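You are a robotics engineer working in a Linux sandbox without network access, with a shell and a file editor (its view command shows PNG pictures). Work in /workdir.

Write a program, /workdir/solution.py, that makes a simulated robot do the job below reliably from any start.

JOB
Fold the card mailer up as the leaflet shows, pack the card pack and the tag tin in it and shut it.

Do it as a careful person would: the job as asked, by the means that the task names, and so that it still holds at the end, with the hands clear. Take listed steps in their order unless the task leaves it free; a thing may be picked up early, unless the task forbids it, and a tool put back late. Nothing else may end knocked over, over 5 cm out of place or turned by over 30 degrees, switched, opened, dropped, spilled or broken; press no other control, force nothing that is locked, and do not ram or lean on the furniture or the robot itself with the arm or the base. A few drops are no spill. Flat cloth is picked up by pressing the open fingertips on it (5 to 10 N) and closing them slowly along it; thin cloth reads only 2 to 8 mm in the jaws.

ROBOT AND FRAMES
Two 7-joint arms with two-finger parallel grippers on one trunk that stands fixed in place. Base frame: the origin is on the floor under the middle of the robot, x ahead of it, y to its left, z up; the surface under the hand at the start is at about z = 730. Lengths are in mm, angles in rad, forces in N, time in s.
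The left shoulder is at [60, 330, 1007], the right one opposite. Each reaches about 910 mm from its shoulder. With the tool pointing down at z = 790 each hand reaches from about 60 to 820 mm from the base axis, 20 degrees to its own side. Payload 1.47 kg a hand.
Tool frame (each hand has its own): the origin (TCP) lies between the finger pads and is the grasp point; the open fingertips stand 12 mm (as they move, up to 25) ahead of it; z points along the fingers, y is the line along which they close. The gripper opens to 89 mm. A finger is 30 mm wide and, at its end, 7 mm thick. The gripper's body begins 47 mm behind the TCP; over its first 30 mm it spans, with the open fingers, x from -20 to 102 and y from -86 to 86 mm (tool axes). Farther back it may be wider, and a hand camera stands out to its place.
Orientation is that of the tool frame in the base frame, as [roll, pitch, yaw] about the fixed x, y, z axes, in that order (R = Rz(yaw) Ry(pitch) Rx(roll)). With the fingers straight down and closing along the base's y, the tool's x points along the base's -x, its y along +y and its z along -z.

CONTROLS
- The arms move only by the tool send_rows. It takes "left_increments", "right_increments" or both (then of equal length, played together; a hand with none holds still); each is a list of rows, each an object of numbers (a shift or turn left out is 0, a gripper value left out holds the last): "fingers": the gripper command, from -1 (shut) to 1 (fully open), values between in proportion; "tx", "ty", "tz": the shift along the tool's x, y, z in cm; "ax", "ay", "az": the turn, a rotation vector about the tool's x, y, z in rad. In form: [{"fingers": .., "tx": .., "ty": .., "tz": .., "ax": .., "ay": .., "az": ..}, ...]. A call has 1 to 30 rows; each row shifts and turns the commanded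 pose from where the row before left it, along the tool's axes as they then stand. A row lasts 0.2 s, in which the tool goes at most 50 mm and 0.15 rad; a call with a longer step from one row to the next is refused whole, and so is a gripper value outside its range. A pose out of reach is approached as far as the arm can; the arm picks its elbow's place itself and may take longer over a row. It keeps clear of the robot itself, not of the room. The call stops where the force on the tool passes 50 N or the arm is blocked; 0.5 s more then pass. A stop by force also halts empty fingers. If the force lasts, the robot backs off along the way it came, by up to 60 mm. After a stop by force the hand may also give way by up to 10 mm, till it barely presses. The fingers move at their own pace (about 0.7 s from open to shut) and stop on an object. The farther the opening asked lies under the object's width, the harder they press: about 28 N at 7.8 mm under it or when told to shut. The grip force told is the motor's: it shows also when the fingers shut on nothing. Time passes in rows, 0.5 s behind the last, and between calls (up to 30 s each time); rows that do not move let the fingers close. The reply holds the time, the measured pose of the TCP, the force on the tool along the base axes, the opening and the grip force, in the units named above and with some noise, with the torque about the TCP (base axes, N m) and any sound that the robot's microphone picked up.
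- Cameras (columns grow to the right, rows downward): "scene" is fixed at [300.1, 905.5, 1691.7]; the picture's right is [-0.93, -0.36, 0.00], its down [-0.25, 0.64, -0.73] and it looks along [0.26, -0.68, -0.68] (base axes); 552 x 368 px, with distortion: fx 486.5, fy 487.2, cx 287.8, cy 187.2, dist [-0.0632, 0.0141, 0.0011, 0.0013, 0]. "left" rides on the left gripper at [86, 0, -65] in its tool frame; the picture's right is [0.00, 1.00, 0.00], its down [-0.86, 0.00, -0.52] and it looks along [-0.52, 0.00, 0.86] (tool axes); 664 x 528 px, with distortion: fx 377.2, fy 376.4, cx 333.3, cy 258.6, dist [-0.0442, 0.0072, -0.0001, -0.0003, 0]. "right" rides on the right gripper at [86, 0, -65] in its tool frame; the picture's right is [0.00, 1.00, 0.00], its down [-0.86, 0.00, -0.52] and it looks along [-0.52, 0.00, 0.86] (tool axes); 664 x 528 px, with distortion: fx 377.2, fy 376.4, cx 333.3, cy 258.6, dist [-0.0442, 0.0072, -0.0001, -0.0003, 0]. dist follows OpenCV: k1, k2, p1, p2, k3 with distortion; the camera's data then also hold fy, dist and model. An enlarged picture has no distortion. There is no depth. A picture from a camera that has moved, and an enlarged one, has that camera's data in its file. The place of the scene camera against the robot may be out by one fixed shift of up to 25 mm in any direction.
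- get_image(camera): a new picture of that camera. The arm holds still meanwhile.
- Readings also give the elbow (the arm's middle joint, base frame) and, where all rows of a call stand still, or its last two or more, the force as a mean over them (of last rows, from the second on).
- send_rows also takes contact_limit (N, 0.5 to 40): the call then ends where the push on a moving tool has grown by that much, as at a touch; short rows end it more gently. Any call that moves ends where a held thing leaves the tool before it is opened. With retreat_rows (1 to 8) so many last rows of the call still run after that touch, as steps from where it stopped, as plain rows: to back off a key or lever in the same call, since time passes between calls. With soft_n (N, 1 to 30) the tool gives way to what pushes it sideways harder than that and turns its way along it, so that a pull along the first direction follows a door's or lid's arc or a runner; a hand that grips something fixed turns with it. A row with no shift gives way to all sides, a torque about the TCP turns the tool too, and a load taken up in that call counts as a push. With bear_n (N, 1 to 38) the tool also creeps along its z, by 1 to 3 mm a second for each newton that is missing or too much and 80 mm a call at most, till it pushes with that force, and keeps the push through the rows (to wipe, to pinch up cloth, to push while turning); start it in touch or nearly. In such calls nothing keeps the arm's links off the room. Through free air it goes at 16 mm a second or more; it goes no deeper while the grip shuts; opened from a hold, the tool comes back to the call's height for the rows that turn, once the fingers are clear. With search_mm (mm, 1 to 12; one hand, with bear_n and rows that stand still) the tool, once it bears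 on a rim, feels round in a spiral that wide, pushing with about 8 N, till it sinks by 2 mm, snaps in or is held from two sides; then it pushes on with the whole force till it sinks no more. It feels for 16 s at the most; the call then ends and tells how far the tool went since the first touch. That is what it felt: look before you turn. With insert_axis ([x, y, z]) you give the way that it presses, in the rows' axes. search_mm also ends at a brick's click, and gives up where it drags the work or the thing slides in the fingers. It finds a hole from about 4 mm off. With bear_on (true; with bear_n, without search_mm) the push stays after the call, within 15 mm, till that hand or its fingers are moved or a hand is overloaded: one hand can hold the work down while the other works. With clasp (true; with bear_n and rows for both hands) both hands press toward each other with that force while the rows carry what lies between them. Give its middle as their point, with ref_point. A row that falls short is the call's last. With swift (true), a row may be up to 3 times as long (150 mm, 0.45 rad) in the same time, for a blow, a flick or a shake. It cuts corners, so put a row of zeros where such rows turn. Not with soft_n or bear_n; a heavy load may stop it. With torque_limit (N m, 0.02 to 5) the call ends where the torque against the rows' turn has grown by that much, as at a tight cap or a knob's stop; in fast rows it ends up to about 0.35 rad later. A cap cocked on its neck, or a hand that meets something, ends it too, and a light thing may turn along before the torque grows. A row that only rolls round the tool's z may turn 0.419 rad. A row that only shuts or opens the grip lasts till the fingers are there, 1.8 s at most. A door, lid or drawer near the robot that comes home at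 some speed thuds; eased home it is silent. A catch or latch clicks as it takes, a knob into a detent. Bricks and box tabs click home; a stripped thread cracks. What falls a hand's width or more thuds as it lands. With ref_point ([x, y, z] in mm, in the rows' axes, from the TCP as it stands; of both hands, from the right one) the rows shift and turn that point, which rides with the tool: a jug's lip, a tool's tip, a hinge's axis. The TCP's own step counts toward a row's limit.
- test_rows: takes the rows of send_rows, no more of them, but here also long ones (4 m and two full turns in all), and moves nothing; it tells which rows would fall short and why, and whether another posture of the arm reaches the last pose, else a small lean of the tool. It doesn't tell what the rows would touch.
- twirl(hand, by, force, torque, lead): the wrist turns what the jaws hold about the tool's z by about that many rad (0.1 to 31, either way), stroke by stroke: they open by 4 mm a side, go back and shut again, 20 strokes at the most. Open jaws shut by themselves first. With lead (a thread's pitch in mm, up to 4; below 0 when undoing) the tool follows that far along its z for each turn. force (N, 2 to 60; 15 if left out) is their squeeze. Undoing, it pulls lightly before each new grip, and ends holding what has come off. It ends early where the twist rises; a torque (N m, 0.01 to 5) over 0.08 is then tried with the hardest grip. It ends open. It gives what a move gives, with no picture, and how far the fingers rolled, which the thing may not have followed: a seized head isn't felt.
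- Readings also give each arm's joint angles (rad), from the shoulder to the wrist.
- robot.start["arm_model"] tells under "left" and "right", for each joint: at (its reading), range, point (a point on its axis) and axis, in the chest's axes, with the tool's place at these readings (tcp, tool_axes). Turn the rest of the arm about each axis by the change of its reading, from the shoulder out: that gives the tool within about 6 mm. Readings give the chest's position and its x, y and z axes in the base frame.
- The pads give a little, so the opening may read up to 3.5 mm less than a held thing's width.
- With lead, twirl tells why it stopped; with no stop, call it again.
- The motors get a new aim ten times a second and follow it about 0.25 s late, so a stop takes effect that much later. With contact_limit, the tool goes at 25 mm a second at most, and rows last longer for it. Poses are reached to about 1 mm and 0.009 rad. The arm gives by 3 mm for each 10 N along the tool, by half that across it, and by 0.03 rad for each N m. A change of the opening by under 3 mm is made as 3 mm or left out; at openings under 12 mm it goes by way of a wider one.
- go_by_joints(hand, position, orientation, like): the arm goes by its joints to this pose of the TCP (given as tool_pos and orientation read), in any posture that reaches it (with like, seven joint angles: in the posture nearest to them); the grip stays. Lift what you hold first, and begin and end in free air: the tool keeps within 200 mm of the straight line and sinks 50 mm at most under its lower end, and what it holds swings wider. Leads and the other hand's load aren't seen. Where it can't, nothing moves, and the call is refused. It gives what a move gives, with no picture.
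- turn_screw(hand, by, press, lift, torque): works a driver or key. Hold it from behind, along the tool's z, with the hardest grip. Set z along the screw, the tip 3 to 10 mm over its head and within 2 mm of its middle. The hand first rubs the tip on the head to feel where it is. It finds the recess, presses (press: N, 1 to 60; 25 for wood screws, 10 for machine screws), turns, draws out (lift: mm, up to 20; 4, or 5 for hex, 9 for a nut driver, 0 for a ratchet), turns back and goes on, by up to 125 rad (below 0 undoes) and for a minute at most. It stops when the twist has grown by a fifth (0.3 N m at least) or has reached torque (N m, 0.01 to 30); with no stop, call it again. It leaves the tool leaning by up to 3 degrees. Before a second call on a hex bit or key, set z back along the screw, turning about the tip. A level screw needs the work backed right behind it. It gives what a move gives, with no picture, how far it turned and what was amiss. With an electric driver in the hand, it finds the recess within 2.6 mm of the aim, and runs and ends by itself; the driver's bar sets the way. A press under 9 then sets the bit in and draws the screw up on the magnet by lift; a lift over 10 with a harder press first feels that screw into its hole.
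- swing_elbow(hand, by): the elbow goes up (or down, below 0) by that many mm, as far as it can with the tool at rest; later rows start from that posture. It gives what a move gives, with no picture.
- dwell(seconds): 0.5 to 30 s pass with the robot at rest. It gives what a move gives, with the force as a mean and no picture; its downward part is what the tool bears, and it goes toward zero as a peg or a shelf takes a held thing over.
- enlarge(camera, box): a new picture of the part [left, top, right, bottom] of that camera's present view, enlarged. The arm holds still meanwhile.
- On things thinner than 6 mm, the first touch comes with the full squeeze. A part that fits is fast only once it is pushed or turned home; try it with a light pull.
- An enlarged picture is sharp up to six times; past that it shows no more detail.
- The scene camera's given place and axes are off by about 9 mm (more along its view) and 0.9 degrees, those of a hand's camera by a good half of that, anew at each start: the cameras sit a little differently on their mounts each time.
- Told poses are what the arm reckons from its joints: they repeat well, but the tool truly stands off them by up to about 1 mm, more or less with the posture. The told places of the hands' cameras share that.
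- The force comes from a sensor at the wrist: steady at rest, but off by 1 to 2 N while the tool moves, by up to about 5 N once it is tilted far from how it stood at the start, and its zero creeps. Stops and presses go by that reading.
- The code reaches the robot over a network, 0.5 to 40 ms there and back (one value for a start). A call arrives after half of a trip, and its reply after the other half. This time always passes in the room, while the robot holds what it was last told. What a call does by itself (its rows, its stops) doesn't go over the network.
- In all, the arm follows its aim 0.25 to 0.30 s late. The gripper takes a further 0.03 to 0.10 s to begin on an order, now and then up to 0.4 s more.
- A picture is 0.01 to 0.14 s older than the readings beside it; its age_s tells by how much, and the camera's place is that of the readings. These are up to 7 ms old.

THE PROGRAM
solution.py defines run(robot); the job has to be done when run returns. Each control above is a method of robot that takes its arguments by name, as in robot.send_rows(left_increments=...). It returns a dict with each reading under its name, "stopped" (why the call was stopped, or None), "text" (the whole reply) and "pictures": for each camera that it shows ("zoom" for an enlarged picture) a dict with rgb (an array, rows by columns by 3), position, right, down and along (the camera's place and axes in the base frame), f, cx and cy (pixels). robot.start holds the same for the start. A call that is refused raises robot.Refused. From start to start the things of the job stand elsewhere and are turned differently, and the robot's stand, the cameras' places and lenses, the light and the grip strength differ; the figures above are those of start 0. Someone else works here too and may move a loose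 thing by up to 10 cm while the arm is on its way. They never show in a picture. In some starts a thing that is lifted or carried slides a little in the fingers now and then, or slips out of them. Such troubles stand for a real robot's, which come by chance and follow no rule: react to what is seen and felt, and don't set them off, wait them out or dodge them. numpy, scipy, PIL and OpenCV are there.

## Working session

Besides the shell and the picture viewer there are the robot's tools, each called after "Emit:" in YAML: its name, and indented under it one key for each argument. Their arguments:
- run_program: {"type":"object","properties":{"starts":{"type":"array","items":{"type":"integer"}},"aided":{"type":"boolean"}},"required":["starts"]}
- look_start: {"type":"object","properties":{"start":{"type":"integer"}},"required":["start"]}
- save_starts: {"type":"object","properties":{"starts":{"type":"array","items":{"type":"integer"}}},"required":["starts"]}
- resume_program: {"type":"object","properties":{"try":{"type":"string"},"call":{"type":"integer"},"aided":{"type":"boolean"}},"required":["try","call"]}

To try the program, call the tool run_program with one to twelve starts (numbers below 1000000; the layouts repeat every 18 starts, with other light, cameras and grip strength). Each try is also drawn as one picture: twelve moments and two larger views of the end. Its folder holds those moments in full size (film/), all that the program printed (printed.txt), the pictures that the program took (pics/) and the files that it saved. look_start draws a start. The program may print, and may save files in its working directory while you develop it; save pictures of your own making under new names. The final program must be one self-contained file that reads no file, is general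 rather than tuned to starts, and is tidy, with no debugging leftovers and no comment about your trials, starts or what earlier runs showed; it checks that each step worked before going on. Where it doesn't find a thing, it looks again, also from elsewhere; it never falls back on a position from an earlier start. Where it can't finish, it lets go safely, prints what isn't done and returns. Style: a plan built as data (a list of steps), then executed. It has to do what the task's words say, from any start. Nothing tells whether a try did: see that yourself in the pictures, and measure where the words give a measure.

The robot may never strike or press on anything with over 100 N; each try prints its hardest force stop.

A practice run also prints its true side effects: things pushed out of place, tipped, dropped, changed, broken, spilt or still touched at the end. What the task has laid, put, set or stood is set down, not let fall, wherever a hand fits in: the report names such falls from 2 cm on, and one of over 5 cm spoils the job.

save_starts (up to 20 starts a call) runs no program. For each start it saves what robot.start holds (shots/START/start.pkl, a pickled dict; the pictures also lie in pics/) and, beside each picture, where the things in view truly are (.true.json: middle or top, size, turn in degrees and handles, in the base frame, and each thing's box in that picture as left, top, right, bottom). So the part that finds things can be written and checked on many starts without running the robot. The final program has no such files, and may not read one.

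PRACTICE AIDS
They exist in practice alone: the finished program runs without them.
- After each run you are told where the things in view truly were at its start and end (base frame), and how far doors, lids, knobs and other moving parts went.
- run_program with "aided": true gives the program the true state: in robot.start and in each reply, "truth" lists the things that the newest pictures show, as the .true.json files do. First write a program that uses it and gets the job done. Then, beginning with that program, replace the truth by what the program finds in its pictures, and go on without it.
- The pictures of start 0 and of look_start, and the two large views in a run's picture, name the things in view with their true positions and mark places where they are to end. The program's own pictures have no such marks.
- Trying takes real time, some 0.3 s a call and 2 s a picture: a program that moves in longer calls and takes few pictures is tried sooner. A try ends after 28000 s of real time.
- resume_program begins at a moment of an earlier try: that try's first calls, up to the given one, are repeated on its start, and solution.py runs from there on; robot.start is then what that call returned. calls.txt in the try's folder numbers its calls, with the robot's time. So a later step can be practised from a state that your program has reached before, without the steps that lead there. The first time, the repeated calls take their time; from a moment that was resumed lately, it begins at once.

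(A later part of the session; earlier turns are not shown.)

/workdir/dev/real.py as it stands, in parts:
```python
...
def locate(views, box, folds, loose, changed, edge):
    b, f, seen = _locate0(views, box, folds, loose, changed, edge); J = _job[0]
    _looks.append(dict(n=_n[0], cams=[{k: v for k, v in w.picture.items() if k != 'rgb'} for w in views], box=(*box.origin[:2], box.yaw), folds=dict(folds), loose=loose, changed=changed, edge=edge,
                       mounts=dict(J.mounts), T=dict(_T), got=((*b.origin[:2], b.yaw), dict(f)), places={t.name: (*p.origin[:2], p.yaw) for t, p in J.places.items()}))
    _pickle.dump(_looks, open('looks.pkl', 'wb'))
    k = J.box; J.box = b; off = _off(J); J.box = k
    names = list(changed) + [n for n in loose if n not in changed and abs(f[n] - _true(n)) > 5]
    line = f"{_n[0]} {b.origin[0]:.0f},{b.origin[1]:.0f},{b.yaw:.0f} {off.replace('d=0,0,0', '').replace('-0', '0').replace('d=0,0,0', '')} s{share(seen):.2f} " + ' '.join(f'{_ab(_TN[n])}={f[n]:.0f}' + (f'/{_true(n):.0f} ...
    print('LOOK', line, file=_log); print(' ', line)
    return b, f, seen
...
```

```bash
cd /workdir; sed -i "s/print('LOOK', line, file=_log); print(' ', line)/print('LOOK', line, file=_log)/" dev/real.py; dev/mk
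```

```text
(no output)
```

Emit:
run_program:
  starts: [7,12,6,10,14,9]
  aided: true

```text
start 7: the program ran to its end; ended at 784 s after 443 calls; force stops 1, the hardest at 50 N; side effects: none; picture: runs/036_start7/film.png
truly, at the start (base frame, mm): card mailer middle [446.0, 111.0, 731.0], turned -119.0 degrees; card pack middle [486.0, 425.0, 739.0], turned -139.0 degrees; card mailer inside top [449.0, 109.0, 733.0], turned -119.0 degrees; tag tin middle [549.0, -181.0, 739.0], turned -90.0 degrees; card mailer right back ear middle [466.0, -44.0, 731.0], turned to 0.0 degrees (shut 90.0, open 0.0); card mailer right inner wall middle [349.0, -68.0, 731.0], turned to 0.0 degrees (shut 90.0, open 0.0); card mailer right lid wing middle [554.0, -79.0, 731.0], turned to 0.0 degrees (shut 90.0, open 0.0); card mailer right wall top middle [365.0, -38.0, 731.0], turned to 0.0 degrees (shut 90.0, open 0.0); card mailer right outer wall middle [382.0, -7.0, 731.0], turned to 0.0 degrees (shut 90.0, open 0.0); card mailer back wall middle [528.0, 67.0, 731.0], turned to -0.0 degrees (shut 90.0, open 0.0); card mailer lid middle [608.0, 23.0, 731.0], turned to -0.0 degrees (shut 90.0, open 0.0); card mailer left inner wall middle [543.0, 291.0, 731.0], turned to 0.0 degrees (shut 90.0, open 0.0); card mailer right front ear middle [305.0, 43.0, 731.0], turned to -0.0 degrees (shut 90.0, open 0.0); card mailer left wall top middle [527.0, 261.0, 731.0], turned to 0.0 degrees (shut 90.0, open 0.0); leaf pane middle [496.0, 608.0, 739.0], turned 0.0 degrees; card mailer left front ear middle [426.0, 267.0, 731.0], turned to -0.0 degrees (shut 90.0, open 0.0)
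truly, at the end (base frame, mm): card mailer middle [433.0, 102.0, 731.0], turned -86.0 degrees; card pack middle [486.0, 425.0, 739.0], turned -139.0 degrees; card mailer inside top [437.0, 103.0, 733.0], turned -86.0 degrees; tag tin middle [549.0, -181.0, 739.0], turned -90.0 degrees; card mailer right inner wall middle [442.0, -13.0, 814.0], turned to 63.4 degrees (shut 90.0, open 0.0); card mailer tuck flap middle [547.0, 111.0, 936.0], turned to -0.0 degrees (shut 90.0, open 0.0); card mailer left lid wing middle [516.0, 224.0, 852.0], turned to 0.0 degrees (shut 90.0, open 0.0); card mailer right lid wing middle [515.0, 2.0, 856.0], turned to 52.6 degrees (shut 90.0, open 0.0); card mailer right wall top middle [443.0, -34.0, 789.0], turned to 13.6 degrees (shut 90.0, open 0.0); card mailer left front ear middle [391.0, 200.0, 762.0], turned to 88.4 degrees (shut 90.0, open 0.0); card mailer lid middle [525.0, 109.0, 851.0], turned to -0.8 degrees (shut 90.0, open 0.0); card mailer front wall middle [371.0, 98.0, 763.0], turned to 88.3 degrees (shut 90.0, open 0.0); card mailer right front ear middle [406.0, 1.0, 762.0], turned to 91.4 degrees (shut 90.0, open 0.0); card mailer left back ear middle [468.0, 206.0, 767.0], turned to 87.4 degrees (shut 90.0, open 0.0); card mailer right outer wall middle [442.0, -17.0, 759.0], turned to 59.1 degrees (shut 90.0, open 0.0); card mailer left outer wall middle [423.0, 237.0, 732.0], turned to 0.6 degrees (shut 90.0, open 0.0)
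truly, parts that move: card mailer right back ear turns from 90 (shut) to 0 (open) degrees: 0 at the start, -78.8 to 171.8 on the way, 88 at the end; card mailer right inner wall turns from 90 (shut) to 0 (open) degrees: 0 at the start, -0.1 to 105.7 on the way, 63.4 at the end; card mailer right lid wing turns from 90 (shut) to 0 (open) degrees: 0 at the start, 0 to 114.5 on the way, 52.6 at the end; card mailer right wall top turns from 90 (shut) to 0 (open) degrees: 0 at the start, -0.8 to 52.7 on the way, 13.6 at the end; card mailer right outer wall turns from 90 (shut) to 0 (open) degrees: 0 at the start, -0.1 to 90.5 on the way, 59.1 at the end; card mailer back wall turns from 90 (shut) to 0 (open) degrees: -0 at the start, -0.9 to 163.3 on the way, 76.1 at the end; card mailer lid turns from 90 (shut) to 0 (open) degrees: -0 at the start, -1.1 to 3 on the way, -0.8 at the end; card mailer left inner wall turns from 90 (shut) to 0 (open) degrees: 0 at the start, 0 to 1.3 on the way, 0.8 at the end
lift the back wall: the hands were stopped (stopped in row 8 (left hand): the force on the tool passed its limit at 50 N (the readings are from after the stop); the commanded pose is now the measured one)
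raise the right side and roll it over the ears: the tabs do not go home
raise the right side and roll it over the ears: the tabs do not go home
raise the right side and roll it over the ears: the tabs do not go home
raise the right side and roll it over the ears: the tabs do not go home
Giving up: it failed 4 times. Not done: raise the right side and roll it over the ears; raise the left side and roll it over the ears; pack the card pack; pack the tag tin; fold the tuck flap; fold the right wing; fold the left wing; shut the lid

start 12: the program ran to its end; ended at 684 s after 378 calls; force stops 0; side effects: none; picture: runs/036_start12/film.png
truly, at the start (base frame, mm): card mailer middle [573.0, -30.0, 731.0], turned -81.0 degrees; card pack middle [652.0, 276.0, 739.0], turned 18.0 degrees; card mailer inside top [577.0, -30.0, 733.0], turned -81.0 degrees; tag tin middle [661.0, -371.0, 739.0], turned -88.0 degrees; card mailer right front ear middle [503.0, -170.0, 731.0], turned to -0.0 degrees (shut 90.0, open 0.0); leaf pane middle [593.0, 542.0, 739.0], turned -94.0 degrees; card mailer front wall middle [482.0, -45.0, 731.0], turned to 0.0 degrees (shut 90.0, open 0.0); card mailer right outer wall middle [594.0, -164.0, 731.0], turned to 0.0 degrees (shut 90.0, open 0.0); card mailer right wall top middle [600.0, -198.0, 731.0], turned to 0.0 degrees (shut 90.0, open 0.0); card mailer right inner wall middle [605.0, -232.0, 731.0], turned to 0.0 degrees (shut 90.0, open 0.0); leaf pane middle [596.0, 459.0, 739.0], turned 0.0 degrees; leaf frame middle [709.0, 709.0, 736.0], turned -90.0 degrees; large silicone mat middle [710.0, 710.0, 731.0], turned -90.0 degrees; leaf pane middle [695.0, 525.0, 739.0], turned 38.0 degrees;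 card mailer right back ear middle [684.0, -142.0, 731.0], turned to 0.0 degrees (shut 90.0, open 0.0); leaf pane middle [701.0, 447.0, 739.0], turned 144.0 degrees
truly, at the end (base frame, mm): card mailer middle [476.0, -19.0, 731.0], turned -91.0 degrees; card pack middle [652.0, 276.0, 739.0], turned 18.0 degrees; card mailer inside top [480.0, -19.0, 733.0], turned -91.0 degrees; tag tin middle [661.0, -371.0, 739.0], turned -88.0 degrees; card mailer right inner wall middle [474.0, -139.0, 808.0], turned to 67.0 degrees (shut 90.0, open 0.0); card mailer right lid wing middle [548.0, -125.0, 857.0], turned to 56.0 degrees (shut 90.0, open 0.0); card mailer right wall top middle [474.0, -162.0, 785.0], turned to 20.5 degrees (shut 90.0, open 0.0); card mailer left lid wing middle [570.0, 95.0, 852.0], turned to 0.0 degrees (shut 90.0, open 0.0); card mailer tuck flap middle [590.0, -21.0, 935.0], turned to -0.0 degrees (shut 90.0, open 0.0); card mailer right front ear middle [437.0, -119.0, 764.0], turned to 88.7 degrees (shut 90.0, open 0.0); card mailer left front ear middle [440.0, 82.0, 764.0], turned to 88.6 degrees (shut 90.0, open 0.0); card mailer right outer wall middle [474.0, -142.0, 757.0], turned to 52.6 degrees (shut 90.0, open 0.0); card mailer lid middle [568.0, -21.0, 851.0], turned to -0.9 degrees (shut 90.0, open 0.0); card mailer front wall middle [411.0, -18.0, 763.0], turned to 84.7 degrees (shut 90.0, open 0.0); card mailer right back ear middle [516.0, -121.0, 767.0], turned to 86.3 degrees (shut 90.0, open 0.0); card mailer left back ear middle [519.0, 82.0, 767.0], turned to 86.8 degrees (shut 90.0, open 0.0)
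truly, parts that move: card mailer right front ear turns from 90 (shut) to 0 (open) degrees: -0 at the start, -21.3 to 172 on the way, 88.7 at the end; card mailer front wall turns from 90 (shut) to 0 (open) degrees: 0 at the start, -4.1 to 146.5 on the way, 84.7 at the end; card mailer right outer wall turns from 90 (shut) to 0 (open) degrees: 0 at the start, -0.1 to 90.5 on the way, 52.6 at the end; card mailer right wall top turns from 90 (shut) to 0 (open) degrees: 0 at the start, -0.7 to 54.5 on the way, 20.5 at the end; card mailer right inner wall turns from 90 (shut) to 0 (open) degrees: 0 at the start, -0.2 to 112 on the way, 67 at the end; card mailer right back ear turns from 90 (shut) to 0 (open) degrees: 0 at the start, -78.8 to 172 on the way, 86.3 at the end; card mailer left front ear turns from 90 (shut) to 0 (open) degrees: -0 at the start, -21.3 to 172 on the way, 88.6 at the end; card mailer left inner wall turns from 90 (shut) to 0 (open) degrees: 0 at the start, 0 to 0.9 on the way, 0.7 at the end
raise the right side and roll it over the ears: the tabs do not go home
raise the right side and roll it over the ears: the tabs do not go home
raise the right side and roll it over the ears: the tabs do not go home
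raise the right side and roll it over the ears: the tabs do not go home
Giving up: it failed 4 times. Not done: raise the right side and roll it over the ears; raise the left side and roll it over the ears; pack the card pack; pack the tag tin; fold the tuck flap; fold the right wing; fold the left wing; shut the lid

start 6: the program ran to its end; ended at 675 s after 393 calls; force stops 0; side effects: none; picture: runs/036_start6/film.png
truly, at the start (base frame, mm): card mailer middle [398.0, 33.0, 731.0], turned -108.0 degrees; card pack middle [469.0, 413.0, 739.0], turned 10.0 degrees; card mailer inside top [402.0, 32.0, 733.0], turned -108.0 degrees; tag tin middle [519.0, -233.0, 739.0], turned -112.0 degrees; card mailer right outer wall middle [356.0, -95.0, 731.0], turned to 0.0 degrees (shut 90.0, open 0.0); card mailer right wall top middle [345.0, -128.0, 731.0], turned to 0.0 degrees (shut 90.0, open 0.0); card mailer right back ear middle [445.0, -117.0, 731.0], turned to 0.0 degrees (shut 90.0, open 0.0); card mailer right inner wall middle [334.0, -161.0, 731.0], turned to 0.0 degrees (shut 90.0, open 0.0); card mailer left front ear middle [351.0, 183.0, 731.0], turned to -0.0 degrees (shut 90.0, open 0.0); card mailer left inner wall middle [462.0, 227.0, 731.0], turned to 0.0 degrees (shut 90.0, open 0.0); card mailer left wall top middle [451.0, 194.0, 731.0], turned to 0.0 degrees (shut 90.0, open 0.0); card mailer right front ear middle [271.0, -59.0, 731.0], turned to -0.0 degrees (shut 90.0, open 0.0); card mailer left outer wall middle [440.0, 161.0, 731.0], turned to 0.0 degrees (shut 90.0, open 0.0); card mailer back wall middle [486.0, 4.0, 731.0], turned to -0.0 degrees (shut 90.0, open 0.0); card mailer right lid wing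 middle [538.0, -135.0, 731.0], turned to 0.0 degrees (shut 90.0, open 0.0); card mailer front wall middle [310.0, 62.0, 731.0], turned to 0.0 degrees (shut 90.0, open 0.0)
truly, at the end (base frame, mm): card mailer middle [427.0, 68.0, 731.0], turned -89.0 degrees; card pack middle [469.0, 413.0, 739.0], turned 10.0 degrees; card mailer inside top [431.0, 68.0, 733.0], turned -89.0 degrees; tag tin middle [519.0, -233.0, 739.0], turned -112.0 degrees; card mailer right inner wall middle [429.0, -40.0, 809.0], turned to 65.5 degrees (shut 90.0, open 0.0); card mailer right lid wing middle [497.0, -38.0, 857.0], turned to 47.9 degrees (shut 90.0, open 0.0); card mailer left lid wing middle [510.0, 185.0, 853.0], turned to 0.0 degrees (shut 90.0, open 0.0); card mailer tuck flap middle [529.0, 70.0, 938.0], turned to -0.0 degrees (shut 90.0, open 0.0); card mailer right wall top middle [430.0, -66.0, 790.0], turned to 22.8 degrees (shut 90.0, open 0.0); card mailer left front ear middle [389.0, 168.0, 763.0], turned to 88.3 degrees (shut 90.0, open 0.0); card mailer right front ear middle [394.0, -34.0, 763.0], turned to 88.3 degrees (shut 90.0, open 0.0); card mailer right outer wall middle [429.0, -51.0, 759.0], turned to 61.4 degrees (shut 90.0, open 0.0); card mailer lid middle [512.0, 70.0, 852.0], turned to -0.8 degrees (shut 90.0, open 0.0); card mailer front wall middle [364.0, 66.0, 763.0], turned to 87.6 degrees (shut 90.0, open 0.0); card mailer left back ear middle [465.0, 168.0, 766.0], turned to 91.2 degrees (shut 90.0, open 0.0); card mailer right back ear middle [469.0, -29.0, 766.0], turned to 95.2 degrees (shut 90.0, open 0.0)
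truly, parts that move: card mailer right outer wall turns from 90 (shut) to 0 (open) degrees: 0 at the start, 0 to 90.5 on the way, 61.4 at the end; card mailer right wall top turns from 90 (shut) to 0 (open) degrees: 0 at the start, -0.7 to 57.3 on the way, 22.8 at the end; card mailer right back ear turns from 90 (shut) to 0 (open) degrees: 0 at the start, -78.8 to 172 on the way, 95.2 at the end; card mailer right inner wall turns from 90 (shut) to 0 (open) degrees: 0 at the start, -0.1 to 113.4 on the way, 65.5 at the end; card mailer left front ear turns from 90 (shut) to 0 (open) degrees: -0 at the start, -26.3 to 172 on the way, 88.3 at the end; card mailer left inner wall turns from 90 (shut) to 0 (open) degrees: 0 at the start, 0 to 1.6 on the way, 0.7 at the end; card mailer left wall top turns from 90 (shut) to 0 (open) degrees: 0 at the start, -0.8 to 1.4 on the way, 0.8 at the end; card mailer right front ear turns from 90 (shut) to 0 (open) degrees: -0 at the start, -26.3 to 172 on the way, 88.3 at the end
raise the right side and roll it over the ears: the tabs do not go home
raise the right side and roll it over the ears: the tabs do not go home
raise the right side and roll it over the ears: the tabs do not go home
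raise the right side and roll it over the ears: the tabs do not go home
Giving up: it failed 4 times. Not done: raise the right side and roll it over the ears; raise the left side and roll it over the ears; pack the card pack; pack the tag tin; fold the tuck flap; fold the right wing; fold the left wing; shut the lid

start 10: the program ran to its end; ended at 795 s after 449 calls; force stops 3, the hardest at 50 N; side effects: none; picture: runs/036_start10/film.png
truly, at the start (base frame, mm): card mailer middle [539.0, -70.0, 731.0], turned 31.0 degrees; card pack middle [564.0, 295.0, 739.0], turned 13.0 degrees; card mailer inside top [537.0, -66.0, 733.0], turned 31.0 degrees; tag tin middle [530.0, -338.0, 739.0], turned -90.0 degrees; card mailer right lid wing middle [542.0, 149.0, 731.0], turned to 0.0 degrees (shut 90.0, open 0.0); card mailer lid middle [444.0, 88.0, 731.0], turned to 0.0 degrees (shut 90.0, open 0.0); card mailer right back ear middle [601.0, 74.0, 731.0], turned to 0.0 degrees (shut 90.0, open 0.0); card mailer back wall middle [491.0, 10.0, 731.0], turned to -0.0 degrees (shut 90.0, open 0.0); card mailer tuck flap middle [399.0, 164.0, 731.0], turned to -0.0 degrees (shut 90.0, open 0.0); card mailer left outer wall middle [423.0, -139.0, 731.0], turned to 0.0 degrees (shut 90.0, open 0.0); card mailer left wall top middle [393.0, -157.0, 731.0], turned to 0.0 degrees (shut 90.0, open 0.0); card mailer right outer wall middle [655.0, 0.0, 731.0], turned to 0.0 degrees (shut 90.0, open 0.0); card mailer left front ear middle [477.0, -214.0, 731.0], turned to -0.0 degrees (shut 90.0, open 0.0); card mailer left inner wall middle [364.0, -175.0, 731.0], turned to 0.0 degrees (shut 90.0, open 0.0); card mailer left lid wing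 middle [345.0, 30.0, 731.0], turned to 0.0 degrees (shut 90.0, open 0.0); card mailer right wall top middle [685.0, 18.0, 731.0], turned to 0.0 degrees (shut 90.0, open 0.0)
truly, at the end (base frame, mm): card mailer middle [428.0, 16.0, 731.0], turned -88.0 degrees; card pack middle [569.0, 308.0, 739.0], turned 3.0 degrees; card mailer inside top [432.0, 16.0, 733.0], turned -88.0 degrees; tag tin middle [530.0, -338.0, 739.0], turned -90.0 degrees; card mailer right inner wall middle [431.0, -99.0, 813.0], turned to 63.8 degrees (shut 90.0, open 0.0); card mailer right lid wing middle [505.0, -88.0, 856.0], turned to 53.4 degrees (shut 90.0, open 0.0); card mailer right wall top middle [432.0, -121.0, 789.0], turned to 13.9 degrees (shut 90.0, open 0.0); card mailer left lid wing middle [516.0, 134.0, 852.0], turned to 0.4 degrees (shut 90.0, open 0.0); card mailer tuck flap middle [542.0, 20.0, 936.0], turned to 0.2 degrees (shut 90.0, open 0.0); card mailer left front ear middle [388.0, 115.0, 764.0], turned to 88.4 degrees (shut 90.0, open 0.0); card mailer right front ear middle [395.0, -86.0, 764.0], turned to 88.7 degrees (shut 90.0, open 0.0); card mailer right outer wall middle [432.0, -104.0, 759.0], turned to 59.1 degrees (shut 90.0, open 0.0); card mailer lid middle [520.0, 19.0, 851.0], turned to -0.8 degrees (shut 90.0, open 0.0); card mailer left back ear middle [467.0, 117.0, 767.0], turned to 90.6 degrees (shut 90.0, open 0.0); card mailer front wall middle [364.0, 14.0, 763.0], turned to 85.5 degrees (shut 90.0, open 0.0); card mailer right back ear middle [473.0, -83.0, 767.0], turned to 88.1 degrees (shut 90.0, open 0.0)
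truly, parts that move: card mailer right lid wing turns from 90 (shut) to 0 (open) degrees: 0 at the start, 0 to 115.2 on the way, 53.4 at the end; card mailer lid turns from 90 (shut) to 0 (open) degrees: 0 at the start, -1 to 3.1 on the way, -0.8 at the end; card mailer right back ear turns from 90 (shut) to 0 (open) degrees: 0 at the start, -78.8 to 172 on the way, 88.1 at the end; card mailer back wall turns from 90 (shut) to 0 (open) degrees: -0 at the start, -0.6 to 163.5 on the way, 76.1 at the end; card mailer tuck flap turns from 90 (shut) to 0 (open) degrees: -0 at the start, -0 to 0.4 on the way, 0.2 at the end; card mailer left outer wall turns from 90 (shut) to 0 (open) degrees: 0 at the start, -0.8 to 4.1 on the way, 0.5 at the end; card mailer left wall top turns from 90 (shut) to 0 (open) degrees: 0 at the start, -0.8 to 1.1 on the way, 0.9 at the end; card mailer right outer wall turns from 90 (shut) to 0 (open) degrees: 0 at the start, -0.1 to 90.4 on the way, 59.1 at the end
lift the back wall: the hands were stopped (stopped in row 9 (right hand): the force on the tool passed its limit at 50 N (the readings are from after the stop); the commanded pose is now the measured one)
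lift the back wall: the hands were stopped (stopped in row 9 (right hand): the force on the tool passed its limit at 50 N (the readings are from after the stop); the commanded pose is now the measured one)
lift the back wall: the hands were stopped (stopped in row 8 (right hand): the force on the tool passed its limit at 50 N (the readings are from after the stop); the commanded pose is now the measured one)
raise the right side and roll it over the ears: the tabs do not go home
raise the right side and roll it over the ears: the tabs do not go home
raise the right side and roll it over the ears: the tabs do not go home
raise the right side and roll it over the ears: the tabs do not go home
Giving up: it failed 4 times. Not done: raise the right side and roll it over the ears; raise the left side and roll it over the ears; pack the card pack; pack the tag tin; fold the tuck flap; fold the right wing; fold the left wing; shut the lid

start 14: the program ran to its end; ended at 119 s after 56 calls; force stops 0; side effects: none; picture: runs/036_start14/film.png
truly, at the start (base frame, mm): card mailer middle [578.0, 150.0, 731.0], turned -58.0 degrees; card pack middle [586.0, 396.0, 739.0], turned -93.0 degrees; card mailer inside top [582.0, 152.0, 733.0], turned -58.0 degrees; tag tin middle [619.0, -247.0, 739.0], turned -65.0 degrees; card mailer left inner wall middle [469.0, 323.0, 731.0], turned to 0.0 degrees (shut 90.0, open 0.0); card mailer left wall top middle [488.0, 294.0, 731.0], turned to 0.0 degrees (shut 90.0, open 0.0); card mailer left outer wall middle [506.0, 265.0, 731.0], turned to 0.0 degrees (shut 90.0, open 0.0); card mailer left front ear middle [433.0, 209.0, 731.0], turned to -0.0 degrees (shut 90.0, open 0.0); card mailer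 left back ear middle [588.0, 307.0, 731.0], turned to 0.0 degrees (shut 90.0, open 0.0); card mailer right front ear middle [568.0, -6.0, 731.0], turned to -0.0 degrees (shut 90.0, open 0.0); card mailer front wall middle [500.0, 101.0, 731.0], turned to 0.0 degrees (shut 90.0, open 0.0); card mailer left lid wing middle [674.0, 347.0, 731.0], turned to 0.0 degrees (shut 90.0, open 0.0); card mailer back wall middle [657.0, 200.0, 731.0], turned to -0.0 degrees (shut 90.0, open 0.0); card mailer right wall top middle [669.0, 7.0, 731.0], turned to 0.0 degrees (shut 90.0, open 0.0); card mailer right outer wall middle [650.0, 36.0, 731.0], turned to 0.0 degrees (shut 90.0, open 0.0); card mailer right inner wall middle [687.0, -22.0, 731.0], turned to 0.0 degrees (shut 90.0, open 0.0)
truly, at the end (base frame, mm): card mailer middle [578.0, 150.0, 731.0], turned -58.0 degrees; card pack middle [586.0, 396.0, 739.0], turned -93.0 degrees; card mailer inside top [582.0, 152.0, 733.0], turned -58.0 degrees; tag tin middle [619.0, -247.0, 739.0], turned -65.0 degrees; card mailer left front ear middle [433.0, 209.0, 731.0], turned to -0.0 degrees (shut 90.0, open 0.0); card mailer left outer wall middle [506.0, 265.0, 731.0], turned to 0.0 degrees (shut 90.0, open 0.0); card mailer left wall top middle [488.0, 294.0, 731.0], turned to 0.0 degrees (shut 90.0, open 0.0); card mailer left inner wall middle [469.0, 323.0, 731.0], turned to 0.0 degrees (shut 90.0, open 0.0); card mailer front wall middle [500.0, 101.0, 731.0], turned to 0.0 degrees (shut 90.0, open 0.0); card mailer right front ear middle [568.0, -6.0, 731.0], turned to -0.0 degrees (shut 90.0, open 0.0); card mailer left back ear middle [588.0, 307.0, 731.0], turned to 0.0 degrees (shut 90.0, open 0.0); card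 mailer back wall middle [657.0, 200.0, 731.0], turned to -0.0 degrees (shut 90.0, open 0.0); card mailer right outer wall middle [650.0, 36.0, 731.0], turned to 0.0 degrees (shut 90.0, open 0.0); card mailer right wall top middle [669.0, 7.0, 731.0], turned to 0.0 degrees (shut 90.0, open 0.0); card mailer right inner wall middle [687.0, -22.0, 731.0], turned to 0.0 degrees (shut 90.0, open 0.0); card mailer left lid wing middle [674.0, 347.0, 731.0], turned to 0.0 degrees (shut 90.0, open 0.0)
truly, parts that move: card mailer left inner wall turns from 90 (shut) to 0 (open) degrees: 0 at the start, 0 to 0 on the way, 0 at the end; card mailer left wall top turns from 90 (shut) to 0 (open) degrees: 0 at the start, 0 to 0 on the way, 0 at the end; card mailer left outer wall turns from 90 (shut) to 0 (open) degrees: 0 at the start, 0 to 0 on the way, 0 at the end; card mailer left front ear turns from 90 (shut) to 0 (open) degrees: -0 at the start, -0 to -0 on the way, -0 at the end; card mailer left back ear turns from 90 (shut) to 0 (open) degrees: 0 at the start, 0 to 0 on the way, 0 at the end; card mailer right front ear turns from 90 (shut) to 0 (open) degrees: -0 at the start, -0 to -0 on the way, -0 at the end; card mailer front wall turns from 90 (shut) to 0 (open) degrees: 0 at the start, 0 to 0 on the way, 0 at the end; card mailer left lid wing turns from 90 (shut) to 0 (open) degrees: 0 at the start, 0 to 0 on the way, 0 at the end
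lift the back wall: the hands were stopped (out of reach)
lift the back wall: the hands were stopped (out of reach)
lift the back wall: the hands were stopped (out of reach)
lift the back wall: the hands were stopped (out of reach)
Giving up: it failed 4 times. Not done: lift the back wall; lift the front wall; stand the back wall up; stand the front wall up; fold the right back ear in; fold the right front ear in; fold the left back ear in; fold the left front ear in; raise the right side and roll it over the ears; raise the left side and roll it over the ears; pack the card pack; pack the tag tin; fold the tuck flap; fold the right wing; fold the left wing; shut the lid

start 9: the program ran to its end; ended at 350 s after 225 calls; force stops 0; side effects: none; picture: runs/036_start9/film.png
truly, at the start (base frame, mm): card mailer middle [544.0, 113.0, 731.0], turned -58.0 degrees; card pack middle [585.0, 413.0, 739.0], turned -159.0 degrees; card mailer inside top [548.0, 115.0, 733.0], turned -58.0 degrees; tag tin middle [632.0, -201.0, 739.0], turned -91.0 degrees; card mailer left wall top middle [454.0, 257.0, 731.0], turned to 0.0 degrees (shut 90.0, open 0.0); card mailer left outer wall middle [472.0, 228.0, 731.0], turned to 0.0 degrees (shut 90.0, open 0.0); card mailer left inner wall middle [436.0, 286.0, 731.0], turned to 0.0 degrees (shut 90.0, open 0.0); card mailer left back ear middle [554.0, 270.0, 731.0], turned to 0.0 degrees (shut 90.0, open 0.0); card mailer left front ear middle [399.0, 172.0, 731.0], turned to -0.0 degrees (shut 90.0, open 0.0); card mailer right front ear middle [534.0, -43.0, 731.0], turned to -0.0 degrees (shut 90.0, open 0.0); card mailer front wall middle [466.0, 64.0, 731.0], turned to 0.0 degrees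 (shut 90.0, open 0.0); card mailer back wall middle [623.0, 163.0, 731.0], turned to -0.0 degrees (shut 90.0, open 0.0); card mailer left lid wing middle [640.0, 310.0, 731.0], turned to 0.0 degrees (shut 90.0, open 0.0); card mailer right outer wall middle [616.0, -1.0, 731.0], turned to 0.0 degrees (shut 90.0, open 0.0); card mailer right wall top middle [635.0, -31.0, 731.0], turned to 0.0 degrees (shut 90.0, open 0.0); card mailer right inner wall middle [653.0, -60.0, 731.0], turned to 0.0 degrees (shut 90.0, open 0.0)
truly, at the end (base frame, mm): card mailer middle [478.0, 80.0, 732.0], turned -88.0 degrees; card pack middle [585.0, 413.0, 739.0], turned -159.0 degrees; card mailer inside top [482.0, 80.0, 734.0], turned -88.0 degrees; tag tin middle [632.0, -201.0, 739.0], turned -91.0 degrees; card mailer tuck flap middle [575.0, 81.0, 940.0], turned to -0.0 degrees (shut 90.0, open 0.0); card mailer left lid wing middle [557.0, 197.0, 855.0], turned to 0.0 degrees (shut 90.0, open 0.0); card mailer right lid wing middle [560.0, -34.0, 854.0], turned to 10.5 degrees (shut 90.0, open 0.0); card mailer left front ear middle [405.0, 204.0, 763.0], turned to -12.7 degrees (shut 90.0, open 0.0); card mailer lid middle [561.0, 82.0, 853.0], turned to 0.7 degrees (shut 90.0, open 0.0); card mailer right front ear middle [413.0, -49.0, 761.0], turned to -12.7 degrees (shut 90.0, open 0.0); card mailer front wall middle [415.0, 78.0, 763.0], turned to 87.6 degrees (shut 90.0, open 0.0); card mailer right back ear middle [521.0, -20.0, 766.0], turned to 88.7 degrees (shut 90.0, open 0.0); card mailer left outer wall middle [474.0, 215.0, 732.0], turned to -1.4 degrees (shut 90.0, open 0.0); card mailer right outer wall middle [482.0, -55.0, 732.0], turned to 0.4 degrees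 (shut 90.0, open 0.0); card mailer left wall top middle [473.0, 250.0, 732.0], turned to 0.1 degrees (shut 90.0, open 0.0); card mailer right wall top middle [483.0, -90.0, 732.0], turned to 0.7 degrees (shut 90.0, open 0.0)
truly, parts that move: card mailer left wall top turns from 90 (shut) to 0 (open) degrees: 0 at the start, -0.8 to 1.5 on the way, 0.1 at the end; card mailer left outer wall turns from 90 (shut) to 0 (open) degrees: 0 at the start, -2.6 to 0.7 on the way, -1.4 at the end; card mailer left inner wall turns from 90 (shut) to 0 (open) degrees: 0 at the start, 0 to 2.1 on the way, 0.9 at the end; card mailer left back ear turns from 90 (shut) to 0 (open) degrees: 0 at the start, -78.8 to 0 on the way, -40.5 at the end; card mailer left front ear turns from 90 (shut) to 0 (open) degrees: -0 at the start, -32.2 to 1.2 on the way, -12.7 at the end; card mailer right front ear turns from 90 (shut) to 0 (open) degrees: -0 at the start, -32.2 to 0.1 on the way, -12.7 at the end; card mailer front wall turns from 90 (shut) to 0 (open) degrees: 0 at the start, -4 to 150.1 on the way, 87.6 at the end; card mailer back wall turns from 90 (shut) to 0 (open) degrees: -0 at the start, -0.7 to 163.2 on the way, 79.7 at the end
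Giving up: the mailer cannot be made out. Not done: fold the right back ear in; fold the right front ear in; fold the left back ear in; fold the left front ear in; raise the right side and roll it over the ears; raise the left side and roll it over the ears; pack the card pack; pack the tag tin; fold the tuck flap; fold the right wing; fold the left wing; shut the lid
```

```bash
cd /workdir; grep -h LOOK runs/036_start12/log.txt | cut -c6-; dev/lg 036_start12 70 110 | grep -v look: | cut -c1-110; n=$(grep -m1 -n right_back runs/036_start12/log.txt | cut -d: -f2 | cut -d' ' -f1); dev/lg 036_start12 $((n-5)) $((n+24)) | cut -c1-120
```

```text
16 492,18,-88 d=-1,2,1 s1.00 
22 477,27,-90 d=-1,2,0 s1.00 
49 477,28,-90 d=-2,0,0 s0.86 bw=53/52 rlw=7/13
74 477,-23,-90 d=0,0,1 s0.85 fw=38/33
112 475,-23,-90 d=0,1,1 s0.77 bw=96/97 rbe=2/-34 lbe=-1/-40
145 479,-23,-89 d=0,1,0 s0.81 fw=86/84 rfe=-1/-7 rbe=0/-34 lfe=0/-7 lbe=-2/-40
171 478,-23,-89 d=0,1,1 s0.56 rbe=81/88 bw=101/82 tf=-7/-0 rfe=-1/-7 lfe=1/-7 lbe=0/-40
195 477,-24,-89 d=-1,2,1 s0.52 rfe=87/89 fw=86/68 bw=101/82 tf=-10/-0 rbe=79/88 lbe=-0/-40
201 467,-23,-85 d=1,12,-3 s0.22 rfe=90/89 fw=88/68 bw=99/82 tf=-7/-0 rbe=81/88 lfe=1/-7 lbe=-1/-40
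207 477,-23,-89 d=0,2,1 s0.55 rfe=87/89 fw=86/68 bw=100/82 l=7/1 tf=-13/-0 rbe=81/88 lfe=1/-7 lbe=0/-40 llw=6/0
232 477,-23,-89 d=0,1,1 s0.57 lbe=84/87 fw=85/68 bw=92/80 l=14/-0 tf=-5/-0 rbe=80/88
257 477,-24,-89 d=-1,1,1 s0.66 lfe=90/89 fw=86/71 bw=86/80 l=24/-0 tf=-6/-0 rlw=6/12 llw=8/0
289 476,-21,-89 d=0,1,0 s0.67 row=52/55 l=35/-0 tf=-9/-0 rbe=83/88 rlw=-4/53 llw=12/0
318 475,-19,-90 d=2,1,0 s0.63 row=48/57 l=34/-1 tf=-8/-0 rlw=-2/51 llw=15/0
348 475,-20,-91 d=-1,0,1 s0.66 row=52/55 l=33/-1 tf=-10/-0 rlw=-3/54 llw=15/0
378 475,-21,-91 d=-2,1,0 s0.63 row=52/53 l=34/-1 tf=-11/-0 rlw=-5/56 llw=15/0
73 see:721 gl d=-2,8,1 
74 see:721 gr d=-2,8,1 
LOOK 74 477,-23,-90 d=0,0,1 s0.85 fw=38/33
78 hold_side:866 sl d=0,0,1 l0,-4,17 
79 hold_side:866 sl d=0,1,1 l-1,-5,25 lw89.3 
80 hold_side:866 sl d=0,1,1 l0,-6,34 lw89.5 
81 hold_side:866 sl d=0,1,1 l1,-5,35 lw89.5 
82 hold_side:866 sl d=0,1,1 l0,-4,34 lw89.5 
83 hold_side:866 sl d=0,1,1 l0,-4,36 lw90.0 
84 hold_side:866 sl d=0,1,1 l1,-3,36 lw90.0 
85 crease_back:907 gr d=0,1,1 l1,-3,35 r3,0,0 lw89.5 
86 crease_back:908 sr d=0,1,1 bw=86 l1,-3,35 r3,1,1 lw90.0 
87 crease_back:909 sr d=0,0,1 bw=132 l1,-3,35 r0,3,0 lw90.0 
88 press_over:883 sr d=0,0,1 bw=135 l1,-3,36 r0,1,4 lw90.0 
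89 press_over:883 sr d=0,0,1 bw=138 lbe=-4 rbe=-4 l1,-3,35 r0,2,8 lw90.0 
90 press_over:883 sr d=0,0,1 bw=141 lbe=-8 rbe=-8 l1,-3,35 r1,2,13 lw90.0 
91 press_over:883 sr d=0,0,1 bw=143 lbe=-14 rbe=-14 l1,-3,36 r1,3,13 lw90.0 
92 press_over:883 sr d=0,0,1 bw=145 lbe=-19 rbe=-19 l1,-4,36 r1,6,14 lw90.0 
93 press_over:883 sr d=0,0,1 bw=147 lbe=-23 rbe=-23 l1,-3,35 r2,5,18 lw90.0 
94 press_over:883 sr d=0,0,1 bw=149 lbe=-28 rbe=-28 l1,-3,35 r1,6,19 lw90.0 
95 press_over:883 sr d=0,0,1 lbe=-32 rbe=-32 l1,-3,36 r2,6,23 lw90.0 
96 press_over:883 sr d=0,0,1 bw=152 lbe=-39 rbe=-39 l1,-4,35 r2,8,25 lw90.0 
97 press_over:883 sr d=0,0,1 bw=155 lbe=-48 rbe=-48 l1,-4,35 r2,9,26 lw90.0 
98 press_over:883 sr d=0,0,1 bw=159 lbe=-61 rbe=-61 l1,-4,36 r1,11,24 lw90.0 
99 press_over:883 sr d=0,0,1 bw=162 lbe=-74 rbe=-74 l1,-3,35 r2,8,26 lw90.0 
100 press_over:883 sr d=0,0,1 lbe=-78 rbe=-78 l1,-3,35 r3,7,30 lw90.0 
101 press_over:883 sr d=0,0,1 l1,-3,35 r4,10,36 lw90.0 
102 press_over:885 sr d=0,-1,0 bw=132 lbe=-40 rbe=-40 l1,-4,36 lw90.0 
103 crease_back:911 sr d=0,-1,0 rbe=-34 l1,-4,36 r3,1,1 lw90.0 
104 crease_back:912 sl d=0,-1,1 r3,1,1 stopped in row 3 (left hand): the held thing left the tool; the comman 
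105 crease_back:912 sl d=0,-1,1 r2,1,1 
262 hold_front:970 sl d=-1,-1,0 fw=80 
263 hold_front:973 sl d=-2,-1,0 t1 fw=89 
264 right_back:983 gr d=-2,-1,0 t1 r3,0,0 
265 right_back:983 gr d=-2,-1,0 t1 r3,-1,0 
266 right_back:984 sr d=-2,-1,0 t1 r3,0,0 
267 right_back:985 sr d=-2,-1,0 t1 bw=92 r3,-1,0 
268 right_back:986 sr d=-2,-1,0 t1 r3,0,0 
269 raise_side:1002 gr d=-2,-1,0 t1 
270 raise_side:1003 sr d=-2,-1,0 t1 
271 raise_side:1006 sl d=-4,0,0 t9 fw=83 low=4 
272 raise_side:1007 sr d=-4,-1,0 t9 
273 raise_side:1008 sl d=-3,0,0 fw=90 low=1 row=9 riw=4 rwt=5 l-1,0,3 r2,0,-1 
274 raise_side:1009 sr d=-4,0,0 bw=71 row=87 riw=1 rwt=2 rlw=78 l-3,0,4 r4,0,0 
275 fold_side:1047 sr d=-4,0,0 row=90 riw=22 rwt=54 rlw=58 rfe=93 rbe=99 l-3,-1,4 r3,1,6 
276 fold_side:1047 sr d=-4,0,0 riw=58 rwt=43 rfe=90 rbe=96 l-3,0,4 r4,2,14 rw40.8 
277 fold_side:1050 sr d=-4,0,0 riw=64 rwt=41 rbe=94 l-3,0,4 r2,1,9 rw34.8 
278 fold_side:1051 sr d=-4,-1,0 l-3,-1,4 r4,1,11 rw32.9 
279 draw_back:1235 sr d=-2,0,0 bw=73 riw=37 rwt=28 rlw=53 l1,0,3 
280 draw_back:1235 sl d=-3,0,0 fw=85 row=55 rbe=88 
281 look:743 sl d=-3,0,0 
282 look:743 sl d=-3,0,0 
283 look:743 gl d=-3,0,0 
284 look:743 sr d=-3,0,0 
285 look:743 sr d=-3,0,0 
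286 look:743 gr d=-3,0,0 
287 look:743 gr d=-3,0,0 
288 see:721 gl d=-3,0,0 
```

```bash
cd /workdir; dev/lg 036_start7 10 52 | grep -vE "see:|look:" | cut -c1-125; echo; dev/lg 036_start10 10 82 | grep -vE "see:|look:|draw_back" | cut -c1-125;  echo; dev/lg 036_start14 10 16 | cut -c1-125; for s in 6 9; do grep -h LOOK runs/036_start$s/log.txt | head -5| cut -c6-; done
```

```text
10 survey:701 gr d=1,-7,-2 
12 drag:777 slr d=-1,1,-1 l0,-1,3 r2,-1,5 
13 drag:778 slr d=3,-25,10 l-3,7,14 r0,-1,13 
14 drag:782 slr d=-7,10,-5 
LOOK 16 419,120,-107 d=0,1,-1 s1.00 
17 drag:776 slr d=-1,2,-1 stopped in row 8 (left hand): the force on the tool passed its limit a 
18 draw_back:1235 sr d=-1,2,-1 
19 draw_back:1235 sl d=0,2,-1 
LOOK 27 420,119,-107 d=0,0,-1 s1.00 bw=-0/0
31 drag:777 slr d=0,0,-1 l0,-1,4 
32 drag:778 slr d=1,-29,11 l-3,6,13 r1,0,13 
33 drag:782 slr d=-6,7,-4 
LOOK 35 390,126,-95 d=0,1,-1 s0.99 
36 drag:776 slr d=0,2,-1 
37 drag:777 slr d=0,2,-1 l-1,-10,26 r7,-6,20 
38 drag:778 slr d=5,-4,3 l-4,5,12 r-3,-4,14 
39 drag:782 slr d=-1,6,-2 
LOOK 41 383,120,-91 d=-1,1,-1 s1.00 
46 lift_back:819 sl d=-1,0,-1 t8 fw=-4 l-1,-1,3 
47 lift_back:820 sr d=-1,0,-1 t8 l0,-1,3 
48 lift_back:821 sl d=-1,1,-1 t4 fw=-1 lfe=2 
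49 lift_back:822 sl d=-2,0,-1 t4 rlw=2 
50 lift_back:823 sl d=-2,0,-1 t4 
51 lift_back:823 sl d=-2,0,-1 fw=1 bw=5 l=3 rlw=6 l-3,-3,15 
52 lift_back:823 sl d=-2,0,-1 l-6,-5,31 

10 survey:701 gr d=-10,0,-4 
12 drag:777 slr d=1,-1,0 r-1,0,3 
13 drag:778 slr d=-2,23,-15 l-6,2,13 r5,-5,13 
14 drag:782 slr d=11,2,3 
LOOK 16 523,-51,16 d=1,0,0 s0.99 
17 drag:776 slr d=1,0,0 r-1,-1,6 
18 drag:777 slr d=1,0,0 l-5,4,15 r-10,-3,24 
19 drag:778 slr d=-2,14,-13 l-7,3,13 r4,-5,14 ack=[566,299,739]t0 
20 drag:782 slr d=19,1,5 
LOOK 22 516,-38,3 d=1,0,0 s0.99 
23 drag:776 slr d=1,0,0 r0,0,4 
24 drag:777 slr d=1,0,0 l-6,3,14 r-8,-5,22 
25 drag:778 slr d=-9,7,-13 l-5,4,14 r5,-5,14 ack=[567,304,739]t0 
26 drag:782 slr d=16,-1,5 
LOOK 28 505,-31,-10 s1.00 
29 drag:776 slr stopped in row 9 (right hand): the force on the tool passed its limit 
LOOK 39 504,-31,-10 d=1,1,0 s0.98 bw=-1/-0
43 drag:777 slr d=1,1,0 l-2,0,5 r0,-2,3 
44 drag:778 slr d=-7,0,-10 l-8,2,16 r7,0,13 ack=[569,308,739]t0 
45 drag:782 slr d=22,-2,7 
LOOK 47 495,-30,-20 d=1,0,0 s1.00 
48 drag:776 slr d=1,0,0 stopped in row 9 (right hand): the force on the tool passed its limit 
LOOK 58 495,-30,-20 d=1,0,0 s0.99 bw=-0/-0
62 drag:777 slr d=1,0,0 l0,0,3 
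63 drag:778 slr d=-11,-5,-11 l-6,3,14 r9,0,15 
64 drag:782 slr d=20,-2,6 
LOOK 66 481,-32,-31 d=1,1,0 s1.00 
67 drag:776 slr d=0,1,0 stopped in row 8 (right hand): the force on the tool passed its limit 
LOOK 77 480,-31,-31 d=2,1,0 s1.00 bw=-0/0
78 bring_to_edge:790 gl d=2,1,0 
79 bring_to_edge:790 gr d=2,1,0 
80 drag:776 slr d=2,1,0 
81 drag:777 slr d=2,1,0 l-1,0,4 r-1,-2,4 
82 drag:778 slr d=-15,-9,-12 l-5,3,13 r8,1,13 

10 survey:701 gr d=5,-3,2 
11 drag:776 slr SHORT
12 draw_back:1235 sr SHORT
16 350,74,-97 d=1,0,0 s1.00 
22 335,78,-92 d=1,0,0 s1.00 
49 334,82,-92 d=1,-1,0 s0.90 bw=53/53
74 423,45,-90 d=1,-1,0 s0.94 fw=33/33
111 422,45,-90 d=1,-1,0 s0.86 bw=97/98 rbe=-0/-41 lbe=1/-41
16 529,110,-68 d=0,-1,0 s0.99 
22 508,104,-79 d=0,-1,0 s0.98 
28 493,105,-85 d=1,-1,0 s0.99 
34 486,105,-88  s0.98 
61 485,106,-87 d=-1,-1,-1 s0.84 bw=55/53
```

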